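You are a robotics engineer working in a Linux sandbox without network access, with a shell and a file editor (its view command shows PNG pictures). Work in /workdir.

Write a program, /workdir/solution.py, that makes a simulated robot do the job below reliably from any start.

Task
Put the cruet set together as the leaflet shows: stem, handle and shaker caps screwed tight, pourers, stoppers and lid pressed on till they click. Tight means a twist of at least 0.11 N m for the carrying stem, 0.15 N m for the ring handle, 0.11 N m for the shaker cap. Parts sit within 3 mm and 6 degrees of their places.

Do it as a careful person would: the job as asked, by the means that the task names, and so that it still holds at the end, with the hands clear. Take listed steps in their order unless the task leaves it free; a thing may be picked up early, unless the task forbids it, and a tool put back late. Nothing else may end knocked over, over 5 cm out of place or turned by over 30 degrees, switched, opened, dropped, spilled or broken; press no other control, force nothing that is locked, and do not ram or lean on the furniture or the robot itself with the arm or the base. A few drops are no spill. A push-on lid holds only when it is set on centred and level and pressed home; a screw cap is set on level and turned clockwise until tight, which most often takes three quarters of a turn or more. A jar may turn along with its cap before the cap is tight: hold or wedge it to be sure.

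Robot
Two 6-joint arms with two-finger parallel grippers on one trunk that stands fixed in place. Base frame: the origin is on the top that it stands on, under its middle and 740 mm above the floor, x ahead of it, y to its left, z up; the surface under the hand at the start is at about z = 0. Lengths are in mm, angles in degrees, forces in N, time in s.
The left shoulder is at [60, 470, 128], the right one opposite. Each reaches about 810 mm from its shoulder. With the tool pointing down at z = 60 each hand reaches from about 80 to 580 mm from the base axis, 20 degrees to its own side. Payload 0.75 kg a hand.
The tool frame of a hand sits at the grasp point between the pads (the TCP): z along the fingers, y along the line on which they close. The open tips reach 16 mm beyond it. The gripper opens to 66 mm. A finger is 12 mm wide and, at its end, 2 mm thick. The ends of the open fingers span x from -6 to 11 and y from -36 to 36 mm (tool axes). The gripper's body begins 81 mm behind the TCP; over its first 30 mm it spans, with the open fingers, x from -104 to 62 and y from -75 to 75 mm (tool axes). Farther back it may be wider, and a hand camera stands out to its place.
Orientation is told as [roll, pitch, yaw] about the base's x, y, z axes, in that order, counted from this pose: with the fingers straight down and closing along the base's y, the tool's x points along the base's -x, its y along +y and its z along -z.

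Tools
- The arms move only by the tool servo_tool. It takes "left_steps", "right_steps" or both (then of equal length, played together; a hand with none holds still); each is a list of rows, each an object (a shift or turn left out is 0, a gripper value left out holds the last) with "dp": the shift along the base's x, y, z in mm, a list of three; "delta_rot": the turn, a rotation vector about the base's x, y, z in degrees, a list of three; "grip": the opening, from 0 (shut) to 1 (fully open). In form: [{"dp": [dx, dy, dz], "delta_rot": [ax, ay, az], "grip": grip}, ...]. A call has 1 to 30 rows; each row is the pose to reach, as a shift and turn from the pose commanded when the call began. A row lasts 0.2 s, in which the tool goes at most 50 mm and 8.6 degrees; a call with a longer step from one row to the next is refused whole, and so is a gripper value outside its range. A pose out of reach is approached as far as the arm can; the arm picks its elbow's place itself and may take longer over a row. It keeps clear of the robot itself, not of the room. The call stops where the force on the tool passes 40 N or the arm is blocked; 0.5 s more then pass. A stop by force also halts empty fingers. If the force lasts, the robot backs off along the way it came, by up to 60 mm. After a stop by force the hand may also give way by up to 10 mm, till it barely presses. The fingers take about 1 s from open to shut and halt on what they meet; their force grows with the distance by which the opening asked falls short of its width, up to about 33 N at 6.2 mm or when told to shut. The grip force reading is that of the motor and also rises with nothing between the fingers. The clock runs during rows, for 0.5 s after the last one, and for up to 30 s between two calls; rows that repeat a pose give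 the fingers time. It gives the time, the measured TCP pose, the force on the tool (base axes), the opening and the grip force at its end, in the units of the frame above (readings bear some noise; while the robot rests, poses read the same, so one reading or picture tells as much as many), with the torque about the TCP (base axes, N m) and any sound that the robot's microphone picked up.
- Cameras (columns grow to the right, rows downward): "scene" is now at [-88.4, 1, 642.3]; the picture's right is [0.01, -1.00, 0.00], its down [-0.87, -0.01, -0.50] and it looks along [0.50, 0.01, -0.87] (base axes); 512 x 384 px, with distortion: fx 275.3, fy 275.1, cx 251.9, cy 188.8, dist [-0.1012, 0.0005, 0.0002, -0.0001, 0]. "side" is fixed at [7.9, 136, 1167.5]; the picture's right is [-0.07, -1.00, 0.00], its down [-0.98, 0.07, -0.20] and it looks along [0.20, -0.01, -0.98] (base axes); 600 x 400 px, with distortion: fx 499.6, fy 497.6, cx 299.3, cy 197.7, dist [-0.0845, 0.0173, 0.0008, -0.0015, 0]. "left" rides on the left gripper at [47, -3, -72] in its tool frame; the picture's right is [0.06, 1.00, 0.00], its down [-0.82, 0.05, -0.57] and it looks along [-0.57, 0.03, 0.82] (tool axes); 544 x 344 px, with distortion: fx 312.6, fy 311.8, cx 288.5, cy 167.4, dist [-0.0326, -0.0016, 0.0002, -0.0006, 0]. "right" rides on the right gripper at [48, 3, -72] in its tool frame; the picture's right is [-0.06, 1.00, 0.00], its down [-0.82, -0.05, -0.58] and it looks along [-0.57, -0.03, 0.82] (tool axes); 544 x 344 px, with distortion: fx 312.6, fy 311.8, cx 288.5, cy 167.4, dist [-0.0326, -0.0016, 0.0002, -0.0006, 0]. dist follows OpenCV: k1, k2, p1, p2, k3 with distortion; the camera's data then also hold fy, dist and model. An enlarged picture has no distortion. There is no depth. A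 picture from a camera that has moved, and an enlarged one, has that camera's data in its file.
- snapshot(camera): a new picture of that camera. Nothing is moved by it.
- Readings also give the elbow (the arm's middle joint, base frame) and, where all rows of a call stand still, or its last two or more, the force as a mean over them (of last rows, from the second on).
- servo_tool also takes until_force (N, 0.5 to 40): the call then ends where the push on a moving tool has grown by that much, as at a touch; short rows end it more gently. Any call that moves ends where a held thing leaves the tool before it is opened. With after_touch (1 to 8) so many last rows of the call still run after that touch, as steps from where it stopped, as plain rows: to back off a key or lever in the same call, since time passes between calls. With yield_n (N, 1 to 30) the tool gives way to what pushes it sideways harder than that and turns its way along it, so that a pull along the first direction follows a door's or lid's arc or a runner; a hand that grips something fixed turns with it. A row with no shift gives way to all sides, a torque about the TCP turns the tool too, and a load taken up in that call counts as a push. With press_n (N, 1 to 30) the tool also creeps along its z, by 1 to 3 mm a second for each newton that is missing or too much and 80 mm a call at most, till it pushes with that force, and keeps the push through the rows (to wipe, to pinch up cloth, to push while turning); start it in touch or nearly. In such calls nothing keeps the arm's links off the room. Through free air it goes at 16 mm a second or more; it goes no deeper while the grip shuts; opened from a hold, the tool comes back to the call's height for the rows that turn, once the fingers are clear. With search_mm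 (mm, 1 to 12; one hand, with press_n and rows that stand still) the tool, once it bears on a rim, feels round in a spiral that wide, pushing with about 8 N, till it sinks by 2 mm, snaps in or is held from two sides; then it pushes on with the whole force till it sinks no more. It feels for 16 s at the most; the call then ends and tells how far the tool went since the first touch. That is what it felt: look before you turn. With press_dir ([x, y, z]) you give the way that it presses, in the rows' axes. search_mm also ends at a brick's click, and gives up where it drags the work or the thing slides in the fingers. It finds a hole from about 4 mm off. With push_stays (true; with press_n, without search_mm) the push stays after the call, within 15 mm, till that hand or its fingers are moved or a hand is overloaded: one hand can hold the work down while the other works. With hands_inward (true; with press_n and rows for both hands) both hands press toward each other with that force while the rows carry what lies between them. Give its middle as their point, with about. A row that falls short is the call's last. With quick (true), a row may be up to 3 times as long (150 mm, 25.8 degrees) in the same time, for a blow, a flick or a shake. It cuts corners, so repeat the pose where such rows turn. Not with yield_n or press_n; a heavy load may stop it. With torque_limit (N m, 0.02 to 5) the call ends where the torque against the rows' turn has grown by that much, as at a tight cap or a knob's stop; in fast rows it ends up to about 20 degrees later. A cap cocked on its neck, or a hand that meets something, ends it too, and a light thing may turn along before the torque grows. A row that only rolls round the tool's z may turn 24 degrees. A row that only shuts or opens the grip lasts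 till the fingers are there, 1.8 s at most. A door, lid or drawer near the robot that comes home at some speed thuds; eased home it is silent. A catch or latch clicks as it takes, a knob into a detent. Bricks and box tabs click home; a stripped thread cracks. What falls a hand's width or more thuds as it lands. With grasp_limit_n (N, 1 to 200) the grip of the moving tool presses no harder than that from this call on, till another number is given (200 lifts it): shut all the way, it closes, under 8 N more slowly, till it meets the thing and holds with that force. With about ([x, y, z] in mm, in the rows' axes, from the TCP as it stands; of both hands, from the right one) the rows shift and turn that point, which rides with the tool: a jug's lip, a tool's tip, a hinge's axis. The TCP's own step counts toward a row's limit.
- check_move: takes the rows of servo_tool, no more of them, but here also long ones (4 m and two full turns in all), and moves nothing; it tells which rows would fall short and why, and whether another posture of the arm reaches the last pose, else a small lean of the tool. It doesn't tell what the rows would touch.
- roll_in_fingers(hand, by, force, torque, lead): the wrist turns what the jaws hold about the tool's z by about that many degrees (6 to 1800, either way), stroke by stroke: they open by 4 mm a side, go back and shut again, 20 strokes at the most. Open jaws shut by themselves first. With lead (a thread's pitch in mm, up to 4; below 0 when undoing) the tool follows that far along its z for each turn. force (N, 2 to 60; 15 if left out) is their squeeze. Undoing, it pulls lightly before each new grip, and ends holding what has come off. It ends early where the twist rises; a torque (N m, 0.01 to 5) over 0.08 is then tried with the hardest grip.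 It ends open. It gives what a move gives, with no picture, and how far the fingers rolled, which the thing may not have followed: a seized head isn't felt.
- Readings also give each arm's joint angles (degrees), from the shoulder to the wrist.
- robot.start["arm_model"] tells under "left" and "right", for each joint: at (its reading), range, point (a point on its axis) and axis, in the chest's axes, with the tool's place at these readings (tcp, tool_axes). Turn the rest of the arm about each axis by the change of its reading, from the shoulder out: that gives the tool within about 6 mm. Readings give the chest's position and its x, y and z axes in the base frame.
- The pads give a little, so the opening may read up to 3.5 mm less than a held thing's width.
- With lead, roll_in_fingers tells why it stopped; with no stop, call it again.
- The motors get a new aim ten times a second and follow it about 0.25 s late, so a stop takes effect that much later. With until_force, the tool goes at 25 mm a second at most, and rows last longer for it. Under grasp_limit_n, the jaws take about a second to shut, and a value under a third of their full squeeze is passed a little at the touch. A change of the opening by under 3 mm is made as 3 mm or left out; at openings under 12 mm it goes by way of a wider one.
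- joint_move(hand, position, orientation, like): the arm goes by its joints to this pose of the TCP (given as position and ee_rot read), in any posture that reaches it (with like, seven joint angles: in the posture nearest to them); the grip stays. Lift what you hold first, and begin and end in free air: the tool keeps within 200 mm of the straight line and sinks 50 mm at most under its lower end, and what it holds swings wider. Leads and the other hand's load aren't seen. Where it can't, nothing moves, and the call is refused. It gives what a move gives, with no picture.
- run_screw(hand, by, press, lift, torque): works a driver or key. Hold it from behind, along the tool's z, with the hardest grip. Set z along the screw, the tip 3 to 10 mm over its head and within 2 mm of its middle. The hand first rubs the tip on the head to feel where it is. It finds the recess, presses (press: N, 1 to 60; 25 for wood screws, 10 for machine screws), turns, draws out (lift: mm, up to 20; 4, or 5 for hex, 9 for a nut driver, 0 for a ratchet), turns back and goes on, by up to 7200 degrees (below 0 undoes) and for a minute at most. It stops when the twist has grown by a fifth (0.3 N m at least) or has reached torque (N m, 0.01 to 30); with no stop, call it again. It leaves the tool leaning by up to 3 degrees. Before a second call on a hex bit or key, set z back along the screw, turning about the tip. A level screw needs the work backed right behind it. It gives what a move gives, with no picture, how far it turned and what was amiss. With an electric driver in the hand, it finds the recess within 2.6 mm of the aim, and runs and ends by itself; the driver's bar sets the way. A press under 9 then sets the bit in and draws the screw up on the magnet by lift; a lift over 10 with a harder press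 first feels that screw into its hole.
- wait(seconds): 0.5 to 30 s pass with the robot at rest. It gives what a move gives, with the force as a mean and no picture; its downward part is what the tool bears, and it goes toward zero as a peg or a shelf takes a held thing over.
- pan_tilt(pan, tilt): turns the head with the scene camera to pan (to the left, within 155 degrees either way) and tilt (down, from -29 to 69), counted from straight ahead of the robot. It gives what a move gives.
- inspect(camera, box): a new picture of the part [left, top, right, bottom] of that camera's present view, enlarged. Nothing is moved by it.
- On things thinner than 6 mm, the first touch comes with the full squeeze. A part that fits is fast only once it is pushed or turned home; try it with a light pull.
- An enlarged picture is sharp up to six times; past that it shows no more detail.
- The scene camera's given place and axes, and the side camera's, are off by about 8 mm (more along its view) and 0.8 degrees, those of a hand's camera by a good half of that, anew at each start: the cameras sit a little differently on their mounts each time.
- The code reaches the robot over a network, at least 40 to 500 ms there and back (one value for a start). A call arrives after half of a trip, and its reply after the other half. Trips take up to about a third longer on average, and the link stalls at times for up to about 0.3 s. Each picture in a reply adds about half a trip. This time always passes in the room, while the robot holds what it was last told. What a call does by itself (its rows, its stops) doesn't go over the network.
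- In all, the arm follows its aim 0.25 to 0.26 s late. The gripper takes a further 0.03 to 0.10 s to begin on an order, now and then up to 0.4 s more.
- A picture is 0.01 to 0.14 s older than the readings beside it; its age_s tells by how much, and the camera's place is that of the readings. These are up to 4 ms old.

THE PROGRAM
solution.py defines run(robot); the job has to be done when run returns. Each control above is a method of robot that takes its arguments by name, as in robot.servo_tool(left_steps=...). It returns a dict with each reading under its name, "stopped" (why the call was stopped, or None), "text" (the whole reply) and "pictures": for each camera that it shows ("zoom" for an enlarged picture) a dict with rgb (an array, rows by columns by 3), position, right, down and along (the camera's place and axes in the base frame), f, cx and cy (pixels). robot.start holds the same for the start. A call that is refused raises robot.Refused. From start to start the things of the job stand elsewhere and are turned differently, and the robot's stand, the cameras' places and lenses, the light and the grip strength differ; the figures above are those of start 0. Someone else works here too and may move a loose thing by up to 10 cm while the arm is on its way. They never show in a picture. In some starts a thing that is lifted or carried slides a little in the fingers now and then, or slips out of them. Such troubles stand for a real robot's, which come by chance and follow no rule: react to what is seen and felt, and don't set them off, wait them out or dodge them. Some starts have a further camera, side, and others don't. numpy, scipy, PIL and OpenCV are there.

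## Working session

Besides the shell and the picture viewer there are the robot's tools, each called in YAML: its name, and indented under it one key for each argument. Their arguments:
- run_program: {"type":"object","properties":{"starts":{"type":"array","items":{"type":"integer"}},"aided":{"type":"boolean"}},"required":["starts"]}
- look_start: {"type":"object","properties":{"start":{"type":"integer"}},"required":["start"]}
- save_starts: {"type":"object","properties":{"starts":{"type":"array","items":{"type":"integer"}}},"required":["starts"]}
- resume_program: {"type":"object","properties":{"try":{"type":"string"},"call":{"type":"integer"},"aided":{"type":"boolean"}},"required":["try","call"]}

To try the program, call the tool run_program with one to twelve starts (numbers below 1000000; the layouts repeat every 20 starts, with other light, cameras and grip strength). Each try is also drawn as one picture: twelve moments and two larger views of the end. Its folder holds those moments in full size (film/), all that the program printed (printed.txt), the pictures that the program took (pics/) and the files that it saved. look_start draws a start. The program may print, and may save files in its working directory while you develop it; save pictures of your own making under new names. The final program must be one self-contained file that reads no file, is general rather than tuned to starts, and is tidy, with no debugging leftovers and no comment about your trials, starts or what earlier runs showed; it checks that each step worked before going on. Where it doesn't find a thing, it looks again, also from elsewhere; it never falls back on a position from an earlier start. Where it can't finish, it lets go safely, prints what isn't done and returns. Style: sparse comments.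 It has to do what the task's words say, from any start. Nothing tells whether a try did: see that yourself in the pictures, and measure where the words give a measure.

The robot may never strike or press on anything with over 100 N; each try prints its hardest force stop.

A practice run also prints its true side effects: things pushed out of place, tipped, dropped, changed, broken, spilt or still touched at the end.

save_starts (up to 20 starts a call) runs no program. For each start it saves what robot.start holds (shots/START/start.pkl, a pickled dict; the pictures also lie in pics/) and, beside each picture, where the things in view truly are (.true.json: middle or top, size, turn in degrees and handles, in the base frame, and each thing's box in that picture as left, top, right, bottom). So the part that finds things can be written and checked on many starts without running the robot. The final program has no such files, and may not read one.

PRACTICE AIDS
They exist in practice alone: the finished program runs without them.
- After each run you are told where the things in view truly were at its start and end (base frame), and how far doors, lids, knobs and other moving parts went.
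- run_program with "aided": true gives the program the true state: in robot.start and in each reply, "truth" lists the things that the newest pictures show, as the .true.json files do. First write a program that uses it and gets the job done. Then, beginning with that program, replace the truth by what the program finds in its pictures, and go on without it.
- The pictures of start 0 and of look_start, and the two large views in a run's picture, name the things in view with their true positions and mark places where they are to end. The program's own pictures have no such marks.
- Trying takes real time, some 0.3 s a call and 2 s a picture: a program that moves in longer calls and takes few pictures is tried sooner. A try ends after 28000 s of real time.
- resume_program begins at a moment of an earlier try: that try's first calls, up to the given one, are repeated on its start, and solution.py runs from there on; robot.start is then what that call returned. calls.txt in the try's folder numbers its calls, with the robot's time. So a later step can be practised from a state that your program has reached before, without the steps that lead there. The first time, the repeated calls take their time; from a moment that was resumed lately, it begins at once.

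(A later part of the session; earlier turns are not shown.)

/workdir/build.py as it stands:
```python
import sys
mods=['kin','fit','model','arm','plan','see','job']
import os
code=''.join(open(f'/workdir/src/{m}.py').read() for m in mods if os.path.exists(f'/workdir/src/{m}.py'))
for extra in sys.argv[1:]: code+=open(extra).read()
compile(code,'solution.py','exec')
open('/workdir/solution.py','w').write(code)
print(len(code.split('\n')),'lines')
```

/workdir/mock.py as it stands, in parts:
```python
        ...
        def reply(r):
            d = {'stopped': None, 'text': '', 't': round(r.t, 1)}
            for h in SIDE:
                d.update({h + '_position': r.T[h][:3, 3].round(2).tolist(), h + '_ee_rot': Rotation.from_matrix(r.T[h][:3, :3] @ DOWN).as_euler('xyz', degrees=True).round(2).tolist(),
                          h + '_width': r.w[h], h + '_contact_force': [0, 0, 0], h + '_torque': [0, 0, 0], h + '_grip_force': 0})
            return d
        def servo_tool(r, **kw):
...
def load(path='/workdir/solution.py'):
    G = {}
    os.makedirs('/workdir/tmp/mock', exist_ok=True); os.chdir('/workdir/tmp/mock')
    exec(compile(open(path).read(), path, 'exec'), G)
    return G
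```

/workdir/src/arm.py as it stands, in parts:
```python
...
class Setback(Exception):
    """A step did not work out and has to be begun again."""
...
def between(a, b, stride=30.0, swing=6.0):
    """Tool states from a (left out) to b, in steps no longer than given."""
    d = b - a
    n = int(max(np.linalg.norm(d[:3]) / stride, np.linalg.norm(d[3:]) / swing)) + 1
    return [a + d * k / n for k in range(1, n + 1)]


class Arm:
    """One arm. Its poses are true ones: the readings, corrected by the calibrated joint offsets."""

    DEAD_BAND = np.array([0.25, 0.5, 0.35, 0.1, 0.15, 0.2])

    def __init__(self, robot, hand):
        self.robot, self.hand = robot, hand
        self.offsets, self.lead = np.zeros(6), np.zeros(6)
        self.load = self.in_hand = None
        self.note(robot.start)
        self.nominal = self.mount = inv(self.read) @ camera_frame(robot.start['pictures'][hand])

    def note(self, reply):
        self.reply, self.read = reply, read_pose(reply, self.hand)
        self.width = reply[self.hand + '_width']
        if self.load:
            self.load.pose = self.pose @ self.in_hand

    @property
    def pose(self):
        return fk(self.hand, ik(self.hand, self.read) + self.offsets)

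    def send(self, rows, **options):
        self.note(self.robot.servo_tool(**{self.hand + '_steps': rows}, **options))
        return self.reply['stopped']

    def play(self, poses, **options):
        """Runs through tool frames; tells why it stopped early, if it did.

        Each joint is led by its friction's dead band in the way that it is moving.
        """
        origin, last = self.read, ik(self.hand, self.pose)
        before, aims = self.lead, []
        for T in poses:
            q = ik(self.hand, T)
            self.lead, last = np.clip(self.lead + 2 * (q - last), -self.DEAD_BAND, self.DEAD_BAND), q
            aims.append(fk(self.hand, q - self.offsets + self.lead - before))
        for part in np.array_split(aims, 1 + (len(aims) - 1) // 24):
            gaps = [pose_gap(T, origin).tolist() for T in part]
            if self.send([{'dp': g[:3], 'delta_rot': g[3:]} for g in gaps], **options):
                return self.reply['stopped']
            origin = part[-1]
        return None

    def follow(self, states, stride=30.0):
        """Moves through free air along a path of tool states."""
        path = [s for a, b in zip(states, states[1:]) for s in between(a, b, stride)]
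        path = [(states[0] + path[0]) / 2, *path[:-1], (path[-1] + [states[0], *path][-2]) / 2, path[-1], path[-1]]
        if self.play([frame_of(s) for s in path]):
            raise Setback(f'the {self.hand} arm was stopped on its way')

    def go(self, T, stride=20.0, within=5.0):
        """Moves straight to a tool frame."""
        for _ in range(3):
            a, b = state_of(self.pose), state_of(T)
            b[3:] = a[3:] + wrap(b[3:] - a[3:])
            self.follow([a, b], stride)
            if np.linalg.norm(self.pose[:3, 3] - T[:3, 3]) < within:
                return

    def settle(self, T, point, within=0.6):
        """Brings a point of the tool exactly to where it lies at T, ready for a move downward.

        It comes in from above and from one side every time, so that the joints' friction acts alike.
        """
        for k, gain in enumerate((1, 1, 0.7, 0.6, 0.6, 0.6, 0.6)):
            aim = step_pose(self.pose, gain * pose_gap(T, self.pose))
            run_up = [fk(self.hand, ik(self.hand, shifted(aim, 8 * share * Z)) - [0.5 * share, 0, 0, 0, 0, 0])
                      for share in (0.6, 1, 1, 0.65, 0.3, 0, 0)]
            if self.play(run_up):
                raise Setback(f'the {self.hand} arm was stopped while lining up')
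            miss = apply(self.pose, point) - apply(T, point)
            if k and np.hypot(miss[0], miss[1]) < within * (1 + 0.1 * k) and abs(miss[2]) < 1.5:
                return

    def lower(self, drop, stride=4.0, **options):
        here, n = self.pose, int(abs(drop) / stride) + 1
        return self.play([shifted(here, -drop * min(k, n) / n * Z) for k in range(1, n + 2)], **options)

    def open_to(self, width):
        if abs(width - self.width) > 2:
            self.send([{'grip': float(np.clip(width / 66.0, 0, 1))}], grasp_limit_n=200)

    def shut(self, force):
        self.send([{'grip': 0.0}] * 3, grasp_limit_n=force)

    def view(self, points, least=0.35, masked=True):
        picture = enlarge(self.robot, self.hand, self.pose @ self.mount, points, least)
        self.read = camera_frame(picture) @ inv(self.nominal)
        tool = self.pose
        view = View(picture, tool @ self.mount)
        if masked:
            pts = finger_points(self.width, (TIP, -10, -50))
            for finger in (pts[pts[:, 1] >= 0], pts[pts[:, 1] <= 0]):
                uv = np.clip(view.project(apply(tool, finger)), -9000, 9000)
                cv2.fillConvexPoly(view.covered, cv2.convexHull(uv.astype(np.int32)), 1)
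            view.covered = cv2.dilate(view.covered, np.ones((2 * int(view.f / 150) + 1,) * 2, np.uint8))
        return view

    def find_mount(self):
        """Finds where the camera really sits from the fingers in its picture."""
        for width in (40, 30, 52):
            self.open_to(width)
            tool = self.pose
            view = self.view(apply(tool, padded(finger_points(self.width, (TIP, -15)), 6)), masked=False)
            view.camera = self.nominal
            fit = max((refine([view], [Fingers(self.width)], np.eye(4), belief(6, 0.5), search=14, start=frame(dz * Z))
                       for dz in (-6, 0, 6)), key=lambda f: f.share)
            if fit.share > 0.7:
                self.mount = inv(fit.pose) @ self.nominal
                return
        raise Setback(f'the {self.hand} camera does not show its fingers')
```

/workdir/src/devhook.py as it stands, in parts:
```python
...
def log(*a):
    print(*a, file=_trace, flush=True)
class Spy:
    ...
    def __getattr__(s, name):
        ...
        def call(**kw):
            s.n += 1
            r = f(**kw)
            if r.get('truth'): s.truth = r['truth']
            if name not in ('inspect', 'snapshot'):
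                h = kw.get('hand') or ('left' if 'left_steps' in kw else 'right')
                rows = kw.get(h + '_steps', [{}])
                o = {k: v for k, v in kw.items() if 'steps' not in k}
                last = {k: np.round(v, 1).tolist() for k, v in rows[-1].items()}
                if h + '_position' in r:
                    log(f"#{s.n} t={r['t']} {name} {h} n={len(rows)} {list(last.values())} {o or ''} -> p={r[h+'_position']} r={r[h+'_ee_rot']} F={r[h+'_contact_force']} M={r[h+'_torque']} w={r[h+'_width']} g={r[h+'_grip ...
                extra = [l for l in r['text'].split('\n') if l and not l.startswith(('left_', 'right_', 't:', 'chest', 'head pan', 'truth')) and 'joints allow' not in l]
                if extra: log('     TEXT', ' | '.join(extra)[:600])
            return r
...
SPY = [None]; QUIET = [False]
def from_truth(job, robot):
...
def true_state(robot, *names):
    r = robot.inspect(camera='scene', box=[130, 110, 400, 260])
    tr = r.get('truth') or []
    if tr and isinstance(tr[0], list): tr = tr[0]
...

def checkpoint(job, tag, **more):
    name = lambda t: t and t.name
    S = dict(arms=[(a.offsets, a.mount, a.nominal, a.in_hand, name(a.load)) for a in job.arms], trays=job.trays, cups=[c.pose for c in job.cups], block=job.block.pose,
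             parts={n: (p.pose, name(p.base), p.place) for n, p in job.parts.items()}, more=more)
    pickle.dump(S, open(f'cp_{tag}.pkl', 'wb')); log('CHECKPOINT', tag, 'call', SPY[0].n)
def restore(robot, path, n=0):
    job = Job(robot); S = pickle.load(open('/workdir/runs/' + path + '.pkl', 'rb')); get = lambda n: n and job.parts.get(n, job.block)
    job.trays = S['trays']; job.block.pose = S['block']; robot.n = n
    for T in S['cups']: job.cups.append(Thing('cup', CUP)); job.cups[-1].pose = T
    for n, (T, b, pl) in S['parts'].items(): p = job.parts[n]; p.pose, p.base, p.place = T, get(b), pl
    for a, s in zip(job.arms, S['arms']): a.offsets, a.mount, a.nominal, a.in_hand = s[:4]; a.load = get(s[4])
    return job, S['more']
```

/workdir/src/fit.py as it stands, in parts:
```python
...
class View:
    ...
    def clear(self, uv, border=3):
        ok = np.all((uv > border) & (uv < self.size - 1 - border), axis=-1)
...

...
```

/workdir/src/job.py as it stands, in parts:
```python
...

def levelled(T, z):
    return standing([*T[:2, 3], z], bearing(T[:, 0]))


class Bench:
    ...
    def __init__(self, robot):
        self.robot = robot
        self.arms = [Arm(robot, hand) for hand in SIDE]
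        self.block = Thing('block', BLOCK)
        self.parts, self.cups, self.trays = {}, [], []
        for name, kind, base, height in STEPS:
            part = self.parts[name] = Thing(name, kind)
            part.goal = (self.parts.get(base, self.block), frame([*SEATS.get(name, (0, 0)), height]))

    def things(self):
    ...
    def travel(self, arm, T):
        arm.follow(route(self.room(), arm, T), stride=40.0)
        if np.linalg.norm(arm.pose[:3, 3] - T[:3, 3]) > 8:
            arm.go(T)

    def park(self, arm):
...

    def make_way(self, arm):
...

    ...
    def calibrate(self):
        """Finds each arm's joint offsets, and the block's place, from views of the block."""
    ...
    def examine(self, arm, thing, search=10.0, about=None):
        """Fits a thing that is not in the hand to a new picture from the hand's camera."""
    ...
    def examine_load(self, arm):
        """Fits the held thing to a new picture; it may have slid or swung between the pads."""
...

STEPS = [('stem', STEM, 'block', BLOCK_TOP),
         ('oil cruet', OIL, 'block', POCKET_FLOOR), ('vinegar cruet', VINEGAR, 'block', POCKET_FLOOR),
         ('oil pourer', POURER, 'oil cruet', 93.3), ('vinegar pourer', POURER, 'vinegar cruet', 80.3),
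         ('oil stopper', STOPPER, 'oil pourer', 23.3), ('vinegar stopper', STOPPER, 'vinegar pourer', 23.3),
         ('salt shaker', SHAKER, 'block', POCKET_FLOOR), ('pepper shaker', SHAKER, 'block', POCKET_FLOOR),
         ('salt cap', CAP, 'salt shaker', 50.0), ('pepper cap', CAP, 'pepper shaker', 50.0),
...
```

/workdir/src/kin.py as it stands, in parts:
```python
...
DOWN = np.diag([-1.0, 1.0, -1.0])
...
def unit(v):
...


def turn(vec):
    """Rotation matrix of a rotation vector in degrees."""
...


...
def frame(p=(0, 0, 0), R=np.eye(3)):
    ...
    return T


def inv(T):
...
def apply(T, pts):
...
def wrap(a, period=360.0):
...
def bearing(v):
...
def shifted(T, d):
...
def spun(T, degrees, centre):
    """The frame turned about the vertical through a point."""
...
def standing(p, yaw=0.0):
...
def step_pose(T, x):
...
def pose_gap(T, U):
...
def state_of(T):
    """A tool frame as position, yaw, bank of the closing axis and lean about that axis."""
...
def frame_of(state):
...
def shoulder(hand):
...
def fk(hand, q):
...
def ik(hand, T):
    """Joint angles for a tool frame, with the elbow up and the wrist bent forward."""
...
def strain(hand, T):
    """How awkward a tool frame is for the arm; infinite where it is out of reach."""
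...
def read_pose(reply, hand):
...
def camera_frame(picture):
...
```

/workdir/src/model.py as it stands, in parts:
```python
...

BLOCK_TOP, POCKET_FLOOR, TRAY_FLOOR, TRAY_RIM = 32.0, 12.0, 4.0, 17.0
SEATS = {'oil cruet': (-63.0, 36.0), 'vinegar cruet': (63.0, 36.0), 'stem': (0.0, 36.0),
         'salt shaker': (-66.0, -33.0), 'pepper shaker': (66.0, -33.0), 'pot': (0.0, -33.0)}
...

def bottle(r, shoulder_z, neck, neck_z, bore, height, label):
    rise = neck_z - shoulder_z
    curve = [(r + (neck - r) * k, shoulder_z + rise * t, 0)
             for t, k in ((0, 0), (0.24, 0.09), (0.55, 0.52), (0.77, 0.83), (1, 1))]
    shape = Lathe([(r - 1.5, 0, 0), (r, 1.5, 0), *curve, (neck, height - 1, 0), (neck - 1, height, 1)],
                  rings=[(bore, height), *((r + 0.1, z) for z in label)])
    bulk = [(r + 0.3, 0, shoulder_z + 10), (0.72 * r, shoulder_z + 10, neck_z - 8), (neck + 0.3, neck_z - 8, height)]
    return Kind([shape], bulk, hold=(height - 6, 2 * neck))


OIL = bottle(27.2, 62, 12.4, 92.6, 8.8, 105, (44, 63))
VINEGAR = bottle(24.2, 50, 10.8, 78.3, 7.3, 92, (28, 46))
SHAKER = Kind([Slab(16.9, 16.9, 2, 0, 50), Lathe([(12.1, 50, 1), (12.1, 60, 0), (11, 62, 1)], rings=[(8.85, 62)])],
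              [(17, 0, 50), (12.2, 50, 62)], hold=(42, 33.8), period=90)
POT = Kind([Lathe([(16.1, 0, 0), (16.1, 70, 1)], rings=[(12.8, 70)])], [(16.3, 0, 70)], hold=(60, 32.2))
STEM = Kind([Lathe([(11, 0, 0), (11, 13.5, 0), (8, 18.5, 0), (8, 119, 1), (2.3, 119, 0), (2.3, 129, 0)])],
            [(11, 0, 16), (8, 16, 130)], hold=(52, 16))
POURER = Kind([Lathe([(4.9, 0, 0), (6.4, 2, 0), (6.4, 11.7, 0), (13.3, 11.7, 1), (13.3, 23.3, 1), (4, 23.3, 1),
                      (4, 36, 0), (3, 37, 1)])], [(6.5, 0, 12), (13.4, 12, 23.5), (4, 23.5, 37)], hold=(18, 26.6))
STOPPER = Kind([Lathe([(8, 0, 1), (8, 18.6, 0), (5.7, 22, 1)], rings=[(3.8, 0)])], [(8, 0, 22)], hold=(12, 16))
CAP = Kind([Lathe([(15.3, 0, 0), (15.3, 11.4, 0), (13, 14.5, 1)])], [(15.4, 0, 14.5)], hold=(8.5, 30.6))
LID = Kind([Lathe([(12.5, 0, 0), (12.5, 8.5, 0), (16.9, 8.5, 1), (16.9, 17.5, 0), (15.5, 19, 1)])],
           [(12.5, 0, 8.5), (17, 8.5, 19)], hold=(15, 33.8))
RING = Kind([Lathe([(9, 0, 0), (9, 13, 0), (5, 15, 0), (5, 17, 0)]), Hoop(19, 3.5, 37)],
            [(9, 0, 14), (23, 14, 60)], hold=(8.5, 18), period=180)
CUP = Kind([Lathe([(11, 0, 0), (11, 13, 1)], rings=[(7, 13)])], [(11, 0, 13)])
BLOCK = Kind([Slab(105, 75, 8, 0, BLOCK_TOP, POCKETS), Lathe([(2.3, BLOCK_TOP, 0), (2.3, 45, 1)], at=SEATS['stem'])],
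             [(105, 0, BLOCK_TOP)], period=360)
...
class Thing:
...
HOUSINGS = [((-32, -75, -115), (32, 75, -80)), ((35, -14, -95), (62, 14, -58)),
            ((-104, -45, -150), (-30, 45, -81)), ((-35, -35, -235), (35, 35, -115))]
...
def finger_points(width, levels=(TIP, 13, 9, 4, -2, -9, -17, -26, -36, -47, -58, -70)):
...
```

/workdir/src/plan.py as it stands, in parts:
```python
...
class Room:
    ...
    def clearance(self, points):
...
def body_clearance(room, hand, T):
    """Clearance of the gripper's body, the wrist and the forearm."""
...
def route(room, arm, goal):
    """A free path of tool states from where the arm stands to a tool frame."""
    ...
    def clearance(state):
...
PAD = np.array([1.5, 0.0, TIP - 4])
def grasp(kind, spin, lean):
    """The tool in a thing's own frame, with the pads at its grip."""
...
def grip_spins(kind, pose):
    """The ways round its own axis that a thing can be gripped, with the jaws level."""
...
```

```bash
cd /workdir && python3 - <<'EOF'
import re
s=open('src/arm.py').read()
a=s.index('class Arm:'); b=s.index('    def view(self')
new='''class Arm:
    """One arm. Its poses are true ones: the readings, corrected by the calibrated joint offsets.

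    aim is the commanded pose, and sag is how far the joints rest from it when nothing is touched.
    """

    SAG = np.array([0, 0.65, 0.45, 0, 0, 0])
    GIVE = np.array([0.3, 0.18, 0.18, 2.0, 2.0, 3.0])

    def __init__(self, robot, hand):
        self.robot, self.hand = robot, hand
        self.offsets, self.sag = np.zeros(6), self.SAG
        self.load = self.in_hand = None
        self.note(robot.start)
        self.aim, self.adrift = self.aim_for(self.pose), True
        self.nominal = self.mount = inv(self.read) @ camera_frame(robot.start['pictures'][hand])

    def note(self, reply):
        self.reply, self.read = reply, read_pose(reply, self.hand)
        self.width = reply[self.hand + '_width']
        if self.load:
            self.load.pose = self.pose @ self.in_hand

    @property
    def pose(self):
        return fk(self.hand, ik(self.hand, self.read) + self.offsets)

    def aim_for(self, T, force=0.0):
        """The command that brings the tool to a frame, where it bears down with a force."""
        q = ik(self.hand, T) - self.offsets
        if force:
            levers = np.array([(fk(self.hand, q + 0.01 * e) - fk(self.hand, q))[2, 3] for e in np.eye(6)])
            q = q - self.GIVE * force * levers / np.radians(0.01) / 1000
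        return fk(self.hand, q - self.sag)

    def anchor(self):
        """Sets the command anew in free air, since a stop leaves it unknown."""
        self.sag = self.SAG
        if self.adrift:
            aim = self.aim_for(self.pose)
            rot = Rotation.from_matrix(aim[:3, :3] @ DOWN).as_euler('xyz', degrees=True)
            try:
                self.note(self.robot.joint_move(hand=self.hand, position=aim[:3, 3].tolist(), orientation=rot.tolist(),
                                                like=list(self.reply[self.hand + '_joint angles'])))
                self.aim, self.adrift = aim, False
            except self.robot.Refused:
                pass

    def send(self, rows, **options):
        self.note(self.robot.servo_tool(**{self.hand + '_steps': rows}, **options))
        if self.reply['stopped']:
            self.aim, self.adrift = self.aim_for(self.pose), True
        return self.reply['stopped']

    def command(self, aims, **options):
        """Runs through commanded frames; tells why it stopped early, if it did."""
        path = [self.aim]
        for T in aims:
            last, gap = path[-1], pose_gap(T, path[-1])
            n = int(max(np.linalg.norm(gap[:3]) / 45, np.linalg.norm(gap[3:]) / 8.2)) + 1
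            path += [step_pose(last, gap * k / n) for k in range(1, n + 1)]
        for part in np.array_split(path[1:], 1 + (len(path) - 2) // 30):
            gaps = [pose_gap(T, self.aim).tolist() for T in part]
            self.aim = part[-1]
            if self.send([{'dp': g[:3], 'delta_rot': g[3:]} for g in gaps], **options):
                return self.reply['stopped']
        return None

    def play(self, poses, **options):
        return self.command([self.aim_for(T) for T in poses], **options)

    def follow(self, states, stride=30.0):
        """Moves through free air along a path of tool states."""
        path = [s for a, b in zip(states, states[1:]) for s in between(a, b, stride)]
        path = [(states[0] + path[0]) / 2, *path[:-1], (path[-1] + [states[0], *path][-2]) / 2, path[-1], path[-1]]
        if self.play([frame_of(s) for s in path]):
            raise Setback(f'the {self.hand} arm was stopped on its way')

    def trim(self, T, gain=1.0):
        """Learns the sag from how far the tool rests from a frame that it was sent to."""
        self.sag = self.sag + gain * np.clip(wrap(ik(self.hand, self.pose) - ik(self.hand, T)), -2, 2)

    def settle(self, T, point, within=0.6):
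        """Brings a point of the tool exactly to where it lies at T, ready for a move downward.

        It comes in from above and from one side every time, so that the joints' friction acts alike.
        """
        q = ik(self.hand, T)
        run_up = [fk(self.hand, q + share * np.array([-0.5, -0.6, -1.0, 0, 1.6, 0])) for share in (1, 1, 0.6, 0.25, 0, 0)]
        for k, gain in enumerate((0.9, 0.7, 0.6, 0.6, 0.6, 0.6, 0.6, 0.6)):
            if self.play(run_up):
                raise Setback(f'the {self.hand} arm was stopped while lining up')
            miss = apply(self.pose, point) - apply(T, point)
            if np.hypot(miss[0], miss[1]) < within * (1 + 0.1 * k) and abs(miss[2]) < 1.2:
                return
            self.trim(T, gain)

    def glide(self, a, b, stride=4.0):
        """Moves straight from one tool frame to a nearby one."""
        gap = pose_gap(b, a)
        n = int(max(np.linalg.norm(gap[:3]) / stride, np.linalg.norm(gap[3:]) / 6)) + 1
        if self.play([step_pose(a, gap * min(k, n) / n) for k in range(1, n + 2)]):
            raise Setback(f'the {self.hand} hand was stopped')

    def open_to(self, width):
        if abs(width - self.width) > 2:
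            self.send([{'grip': float(np.clip(width / 66.0, 0, 1))}], grasp_limit_n=200)

    def shut(self):
        self.send([{'grip': 0.0}] * 3, grasp_limit_n=200)

'''
open('src/arm.py','w').write(s[:a]+new+s[b:])

s=open('src/model.py').read()
s=s.replace("def bottle(r, shoulder_z, neck, neck_z, bore, height, label):","def bottle(r, shoulder_z, neck, neck_z, bore, height, label, grip):")
s=s.replace("hold=(height - 6, 2 * neck))","hold=(grip, 2 * r))")
s=s.replace("(44, 63))","(44, 63), 42)").replace("(28, 46))","(28, 46), 38)").replace("hold=(42, 33.8)","hold=(39, 33.8)").replace("hold=(60, 32.2)","hold=(48, 32.2)")
s=s.replace("BLOCK_TOP, POCKET_FLOOR, TRAY_FLOOR, TRAY_RIM = 32.0, 12.0,","BLOCK_TOP, POCKET_FLOOR, TRAY_FLOOR, TRAY_RIM = 34.0, 12.0,").replace("(2.3, 45, 1)","(2.3, 46, 1)")
open('src/model.py','w').write(s)

s=open('src/job.py').read()
a=s.index('STEPS = [')
s=s[:a]
s=s.replace('''        arm.follow(route(self.room(), arm, T), stride=40.0)
        if np.linalg.norm(arm.pose[:3, 3] - T[:3, 3]) > 8:
            arm.go(T)
''','''        arm.anchor()
        arm.follow(route(self.room(), arm, T), stride=40.0)
''')
s=s.replace('''        for name, kind, base, height in STEPS:
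            part = self.parts[name] = Thing(name, kind)
            part.goal = (self.parts.get(base, self.block), frame([*SEATS.get(name, (0, 0)), height]))
''','''        for name, kind, base, height, depth in STEPS:
            part = self.parts[name] = Thing(name, kind)
            part.goal = Seat(self.parts.get(base, self.block), frame([*SEATS.get(name, (0, 0)), height]), depth)
''')
s=s.replace('''def levelled(T, z):
    return standing([*T[:2, 3], z], bearing(T[:, 0]))
''','''class Seat:
    """Where a part belongs on its base, and how deep it goes in or on from the first touch."""

    def __init__(self, base, place, depth):
        self.base, self.place, self.depth = base, place, depth

    @property
    def pose(self):
        return self.base.pose @ self.place
''')
s+='''STEPS = [('stem', STEM, 'block', BLOCK_TOP, 46 - BLOCK_TOP),
         ('oil cruet', OIL, 'block', POCKET_FLOOR, BLOCK_TOP - POCKET_FLOOR),
         ('vinegar cruet', VINEGAR, 'block', POCKET_FLOOR, BLOCK_TOP - POCKET_FLOOR),
         ('oil pourer', POURER, 'oil cruet', 93.3, 11.7),
         ('vinegar pourer', POURER, 'vinegar cruet', 80.3, 11.7),
         ('oil stopper', STOPPER, 'oil pourer', 23.3, 13.7),
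         ('vinegar stopper', STOPPER, 'vinegar pourer', 23.3, 13.7),
         ('salt shaker', SHAKER, 'block', POCKET_FLOOR, BLOCK_TOP - POCKET_FLOOR),
         ('pepper shaker', SHAKER, 'block', POCKET_FLOOR, BLOCK_TOP - POCKET_FLOOR),
         ('salt cap', CAP, 'salt shaker', 50.0, 12.0),
         ('pepper cap', CAP, 'pepper shaker', 50.0, 12.0),
         ('pot', POT, 'block', POCKET_FLOOR, BLOCK_TOP - POCKET_FLOOR),
         ('lid', LID, 'pot', 61.5, 8.5),
         ('ring', RING, 'stem', 120.0, 10.0)]
TWIST = {STEM: 0.11, CAP: 0.11, RING: 0.15}
PUSH_FITS = (POURER, STOPPER, LID)
PLAY = 5.5


def rested(T, part):
    """A fitted pose without the tilt and spin that only stand for its errors."""
    if T[2, 2] > 0.9:
        middle = apply(T, part.kind.grip_height * Z)
        return standing(middle - part.kind.grip_height * Z, bearing(T[:, 0]))
    axis = T[:3, 2]
    level = unit(np.cross(Z, axis))
    level *= np.sign(level @ part.pose[:3, 1]) or 1
    return frame(T[:3, 3], np.column_stack([np.cross(level, axis), level, axis]))


def headroom(kind, pose):
    """How far the pads must rise from their grip for the fingertips to clear the thing."""
    return apply(pose, kind.points)[:, 2].max() - apply(pose, kind.grip_height * Z)[2] + 20


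class Job(Bench):

    def awkwardness(self, room, arm, T, opening, rise):
        cost = 0.7 * strain(arm.hand, T) + 0.5 * strain(arm.hand, shifted(T, rise * Z))
        if cost > 60:
            return np.inf
        body = body_clearance(room, arm.hand, T)
        if body < 5:
            return np.inf
        fingers = room.clearance(apply(T, finger_points(opening)))
        return cost + (max(0, 7 - fingers) / 2) ** 2 + (max(0, 22 - body) / 5) ** 2

    def best_grip(self, arm, part, pose, lean, room, rise=0.0):
        """The least awkward tool frame, with its cost, for holding a part that lies at a pose."""
        kind = part.kind
        tools = [pose @ grasp(kind, spin, lean) for spin in grip_spins(kind, pose)]
        rise = max(rise, headroom(kind, pose))
        costs = [self.awkwardness(room, arm, T, kind.width + 2 * PLAY, rise) for T in tools]
        return min(costs), tools[int(np.argmin(costs))]

    def choose(self, part, goal, rise):
        """The cost, the arm and the tool frames with which a part is best taken and set down."""
        if part.upright:
            leans = [(lean, (lean / 15) ** 2) for lean in range(-50, 55, 5)]
        else:
            leans = [(s * lean, ((lean - 65) / 15) ** 2) for lean in range(50, 105, 5) for s in (-1, 1)]
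        room, best = self.room(part), (np.inf, None, None, None)
        for lean, cost in sorted(leans, key=lambda option: option[1]):
            for arm in self.arms:
                if cost < best[0] and fits_in_hand(part.kind, lean):
                    first, take = self.best_grip(arm, part, part.pose, lean, room)
                    if cost + first < best[0]:
                        second, put = self.best_grip(arm, part, goal, lean, room, rise)
                        if cost + first + second < best[0]:
                            best = (cost + first + second, arm, take, put)
        return best

    def straddle(self, arm, part, take):
        """Brings the open fingers round a part; returns the tool frame where they are."""
        kind, grip = part.kind, inv(part.pose) @ take
        rise = headroom(kind, part.pose)
        self.make_way(arm)
        self.travel(arm, shifted(take, rise * Z))
        arm.open_to(kind.width + 2 * PLAY + 10)
        fit = self.examine(arm, part)
        if fit.share < 0.4:
            raise Setback(f'the {part.name} is not where it was seen')
        part.pose = rested(fit.pose, part)
        take = part.pose @ grip
        arm.open_to(kind.width + 2 * PLAY)
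        above = shifted(take, (rise - 8) * Z)
        arm.settle(above, PAD, within=1.2)
        if rise > 45:
            arm.glide(above, shifted(take, 8 * Z), stride=12)
            above = shifted(take, 6 * Z)
            arm.settle(above, PAD, within=0.8)
        arm.glide(above, take, stride=7)
        return take

    def grip(self, arm, part):
        arm.shut()
        if abs(arm.width - part.kind.width + 1.5) > 3.5:
            raise Setback(f'the {part.name} is not between the fingers')

    def let_go(self, arm, part):
        """Opens the fingers and lifts them clear."""
        here, arm.load = arm.pose, None
        arm.open_to(part.kind.width + 2 * PLAY)
        arm.glide(here, shifted(here, headroom(part.kind, part.pose) * Z), stride=10)

    def pick(self, arm, part, take):
        take = self.straddle(arm, part, take)
        self.grip(arm, part)
        in_hand = inv(arm.pose) @ part.pose
        in_hand[1, 3] -= apply(in_hand, part.kind.grip_height * Z)[1]
        arm.load, arm.in_hand, part.base = part, in_hand, None
        self.examine_load(arm)
        arm.glide(take, shifted(take, 45 * Z), stride=8)

    def seating(self, arm, goal, like):
        """The tool frame near the given one that brings the held part to a goal."""
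        spin = bearing((inv(goal) @ like @ arm.in_hand)[:, 0])
        if arm.load.kind.period == 90:
            spin = 90 * round(spin / 90)
        return goal @ standing([0, 0, 0], spin) @ inv(arm.in_hand)

    def insert(self, arm, put):
        """Carries the held part over its seat and feels it into the mouth."""
        part, seat = arm.load, arm.load.goal
        self.examine_load(arm)
        put = self.seating(arm, seat.pose, put)
        self.travel(arm, shifted(put, (seat.depth + 24) * Z))
        fit = self.examine(arm, seat.base, search=6, about=seat.pose[:3, 3])
        goal = standing(apply(fit.pose, seat.place[:3, 3]), bearing(fit.pose[:, 0]))
        for k in range(12):
            self.examine_load(arm)
            put, foot = self.seating(arm, goal, put), arm.in_hand[:3, 3]
            nudge = 0.9 * np.sqrt(max(k - 1, 0) / 2) * turn(137.5 * k * Z) @ X
            above, below = (shifted(put, nudge + (seat.depth + dz) * Z) for dz in (4, -7))
            arm.settle(above, foot)
            arm.glide(above, below, stride=3)
            log('   peck', k, nudge[:2], part.pose[:3, 3] - goal[:3, 3], 'mouth', seat.depth); true_state(self.robot, part.name.split()[-1])
            if part.pose[2, 3] < goal[2, 3] + seat.depth - 3:
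                break
            arm.glide(below, shifted(above, 8 * Z))
        else:
            raise Setback(f'the {part.name} does not go into its place')
        arm.glide(below, shifted(put, nudge - 2 * Z), stride=3)
        log('   seated', part.pose[:3, 3] - goal[:3, 3], part.pose[:3, 2]); true_state(self.robot, part.name.split()[-1])
        self.let_go(arm, part)

    def place(self, part):
        seat = part.goal
        cost, arm, take, put = self.choose(part, seat.pose, seat.depth + 24)
        log('PLACE', part.name, cost, arm and (arm.hand, state_of(take), state_of(put)))
        if arm is None:
            raise Setback(f'neither arm can bring the {part.name} to its place')
        self.pick(arm, part, take)
        self.insert(arm, put)
        fit = self.examine(arm, part, search=5)
        part.pose = rested(fit.pose, part)
        part.base, part.place = seat.base, inv(seat.base.pose) @ part.pose
        log('   placed', part.pose[:3, 3], 'off seat', part.pose[:3, 3] - seat.pose[:3, 3]); true_state(self.robot, part.name.split()[-1], 'block')

    def swing(self, arm, part):
        """The widest range of headings, from high to low, through which the hand can turn on a part."""
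        room, kind = self.room(part), part.kind
        upright = standing(part.pose[:3, 3])
        ahead = bearing(upright[:3, 3] - shoulder(arm.hand))
        best, run = [], []
        for heading in ahead + np.arange(150, -151, -10):
            T = upright @ grasp(kind, heading, 0)
            free = (strain(arm.hand, shifted(T, headroom(kind, upright) * Z)) < np.inf
                    and body_clearance(room, arm.hand, T) > 9
                    and room.clearance(apply(T, finger_points(kind.width + 2 * PLAY))) > 2.5)
            run = run + [heading] if free else []
            best = max(best, run, key=len)
        return (best[0], best[-1]) if best else (0, 0)

    def screw(self, part):
        kind = part.kind
        swings = {arm: self.swing(arm, part) for arm in self.arms}
        arm = max(swings, key=lambda a: min(swings[a][0] - swings[a][1], 200) - np.linalg.norm(part.middle - shoulder(a.hand)) / 3)
        high, low = swings[arm]
        log('SCREW', part.name, arm.hand, list(swings.values()))
        if high - low < 40:
            raise Setback(f'neither hand has room to turn the {part.name}')

        def first_heading():
            return high - ((high - bearing(part.pose[:, 0])) % 180 if kind is RING else 0)

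        def tool(heading):
            return standing(part.pose[:3, 3]) @ grasp(kind, heading, 0)

        heading = first_heading()
        take = self.straddle(arm, part, tool(heading))
        heading += wrap(state_of(take)[3] - heading)
        turned = 0
        while turned < 2200:
            self.grip(arm, part)
            start = state_of(arm.pose)[3]
            stop = arm.play([shifted(tool(h), -2 * Z) for h in np.arange(heading, low, -5)], torque_limit=TWIST[kind] + 0.07)
            now = low + wrap(state_of(arm.pose)[3] - (heading + low) / 2) + (heading - low) / 2
            turned += heading - now
            miss = apply(arm.pose, PAD) - apply(part.pose, kind.grip_height * Z)
            across = arm.pose[:3, 1]
            part.pose = standing(part.pose[:3, 3] + across * (miss @ across), bearing(part.pose[:, 0]) + now - heading)
            log('   stroke', round(heading - now), round(turned), miss, stop); true_state(self.robot, part.name.split()[-1], 'block')
            if stop:
                break
            arm.open_to(66 if kind is RING else kind.width + 2 * PLAY)
            heading = first_heading()
            arm.play([tool(h) for h in np.linspace(now, heading, 2 + int((heading - now) / 8))] + [tool(heading)])
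            if np.linalg.norm(apply(arm.pose, PAD) - apply(tool(heading), PAD)) > 1.5:
                arm.settle(tool(heading), PAD, within=1.0)
        return arm
'''
open('src/job.py','w').write(s)
s=open('src/plan.py').read()
s+='''

def fits_in_hand(kind, lean):
    """Whether a thing gripped at this lean stays clear of the gripper's body."""
    points = apply(inv(grasp(kind, 0, lean)), kind.points)
    return not any(np.all((points > np.array(low) - 6) & (points < np.array(high) + 6), axis=1).any()
                   for low, high in HOUSINGS)
'''
open('src/plan.py','w').write(s)
s=open('src/devhook.py').read()
s=s.replace("S = dict(arms=[(a.offsets, a.mount, a.nominal, a.in_hand, name(a.load)) for a in job.arms]","S = dict(arms=[(a.offsets, a.mount, a.nominal, a.in_hand, name(a.load), a.aim, a.sag, a.adrift) for a in job.arms]")
s=s.replace("a.load = get(s[4])","a.load = get(s[4]); a.aim, a.sag, a.adrift = s[5:]")
s=s.replace("def restore(robot, path, n=0):","def restore(robot, path):").replace("robot.n = n","robot.n = S['n']").replace("more=more)","more=more, n=SPY[0].n)")
s=s.replace("o = {k: v for k, v in kw.items() if 'steps' not in k}","o = {k: v for k, v in kw.items() if 'steps' not in k and k not in ('like', 'position', 'orientation', 'hand', 'grasp_limit_n')}")
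open('src/devhook.py','w').write(s)
EOF
cat > exp/e13.py <<'EOF'
def run(robot):
    robot = SPY[0] = Spy(robot)
    job = Job(robot); from_truth(job, robot)
    B = job.block.pose
    for arm in job.arms[::-1]: job.park(arm)
    job.calibrate()
    log('offsets', job.arms[0].offsets, job.arms[1].offsets, pose_gap(job.block.pose, B))
    checkpoint(job,'cal')
    part = job.parts['stem']
    job.place(part); checkpoint(job,'stem')
    arm=job.screw(part); checkpoint(job,'tight')
    for k in range(3):
        T=arm.pose; c=apply(part.pose,Z)
        arm.play([spun(T,-1.5*i,c) for i in range(1,9)],torque_limit=0.18); true_state(robot,'stem','block')
    job.let_go(arm,part); checkpoint(job,'done')
    for n in ('oil cruet','vinegar cruet'):
        job.place(job.parts[n]); checkpoint(job,n.split()[0])
EOF
python3 build.py src/devhook.py exp/e13.py
```

```text
1304 lines
```

run_program:
  starts: [0]
  aided: true

```text
start 0: the program crashed; ended at 710 s after 341 calls; force stops 0; side effects: cruet vinegar is still touched; picture: runs/016_start0/film.png
truly, at the start (base frame, mm): cruet block middle [259.0, -60.0, 23.0], turned 4.0 degrees; oil cruet middle [357.0, 249.0, 57.0], turned -87.0 degrees; vinegar cruet middle [376.0, -329.0, 50.0], turned -82.0 degrees; salt shaker middle [197.0, 257.0, 35.0], turned -87.0 degrees; pepper shaker middle [220.0, -367.0, 35.0], turned -82.0 degrees; toothpick pot middle [203.0, 135.0, 39.0], turned -87.0 degrees; carrying stem middle [377.0, 145.0, 69.0], turned -87.0 degrees; ring handle middle [377.0, -228.0, 34.0], turned -82.0 degrees; oil pourer middle [277.0, 260.0, 24.0], turned -87.0 degrees; oil stopper middle [280.0, 200.0, 15.0], turned -87.0 degrees; vinegar pourer middle [277.0, -315.0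, 17.0], turned -122.0 degrees; vinegar stopper middle [320.0, -310.0, 12.0], turned 105.0 degrees; shaker cap middle [200.0, 197.0, 11.0], turned -87.0 degrees; shaker cap middle [212.0, -308.0, 11.0], turned -82.0 degrees; toothpick lid middle [203.0, -247.0, 14.0], turned -82.0 degrees; parts tray middle [285.0, 201.0, 9.0], turned -87.0 degrees
truly, at the end (base frame, mm): cruet block middle [253.0, -63.0, 23.0], turned -1.0 degrees; oil cruet middle [189.0, -25.0, 66.0], turned 138.0 degrees; vinegar cruet middle [321.0, -21.0, 86.0], turned 94.0 degrees; salt shaker middle [193.0, 259.0, 35.0], turned -87.0 degrees; pepper shaker middle [220.0, -367.0, 35.0], turned -82.0 degrees; toothpick pot middle [199.0, 137.0, 39.0], turned -87.0 degrees; carrying stem middle [253.0, -27.0, 100.0], turned -109.0 degrees; ring handle middle [377.0, -228.0, 34.0], turned -82.0 degrees; oil pourer middle [273.0, 263.0, 24.0], turned -87.0 degrees; oil stopper middle [276.0, 203.0, 15.0], turned -87.0 degrees; vinegar pourer middle [289.0, -324.0, 17.0], turned -35.0 degrees; vinegar stopper middle [322.0, -309.0, 12.0], turned 28.0 degrees; shaker cap middle [196.0, 199.0, 11.0], turned -87.0 degrees; shaker cap middle [212.0, -308.0, 11.0], turned -82.0 degrees; toothpick lid middle [203.0, -247.0, 14.0], turned -82.0 degrees; parts tray middle [281.0, 204.0, 9.0], turned -87.0 degrees
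Traceback (most recent call last):
  File "solution.py", line 1303, in run
    job.place(job.parts[n]); checkpoint(job,n.split()[0])
    ~~~~~~~~~^^^^^^^^^^^^^^
  File "solution.py", line 1143, in place
    self.insert(arm, put)
    ~~~~~~~~~~~^^^^^^^^^^
  File "solution.py", line 1131, in insert
    raise Setback(f'the {part.name} does not go into its place')
<run_path>.Setback: the vinegar cruet does not go into its place
```

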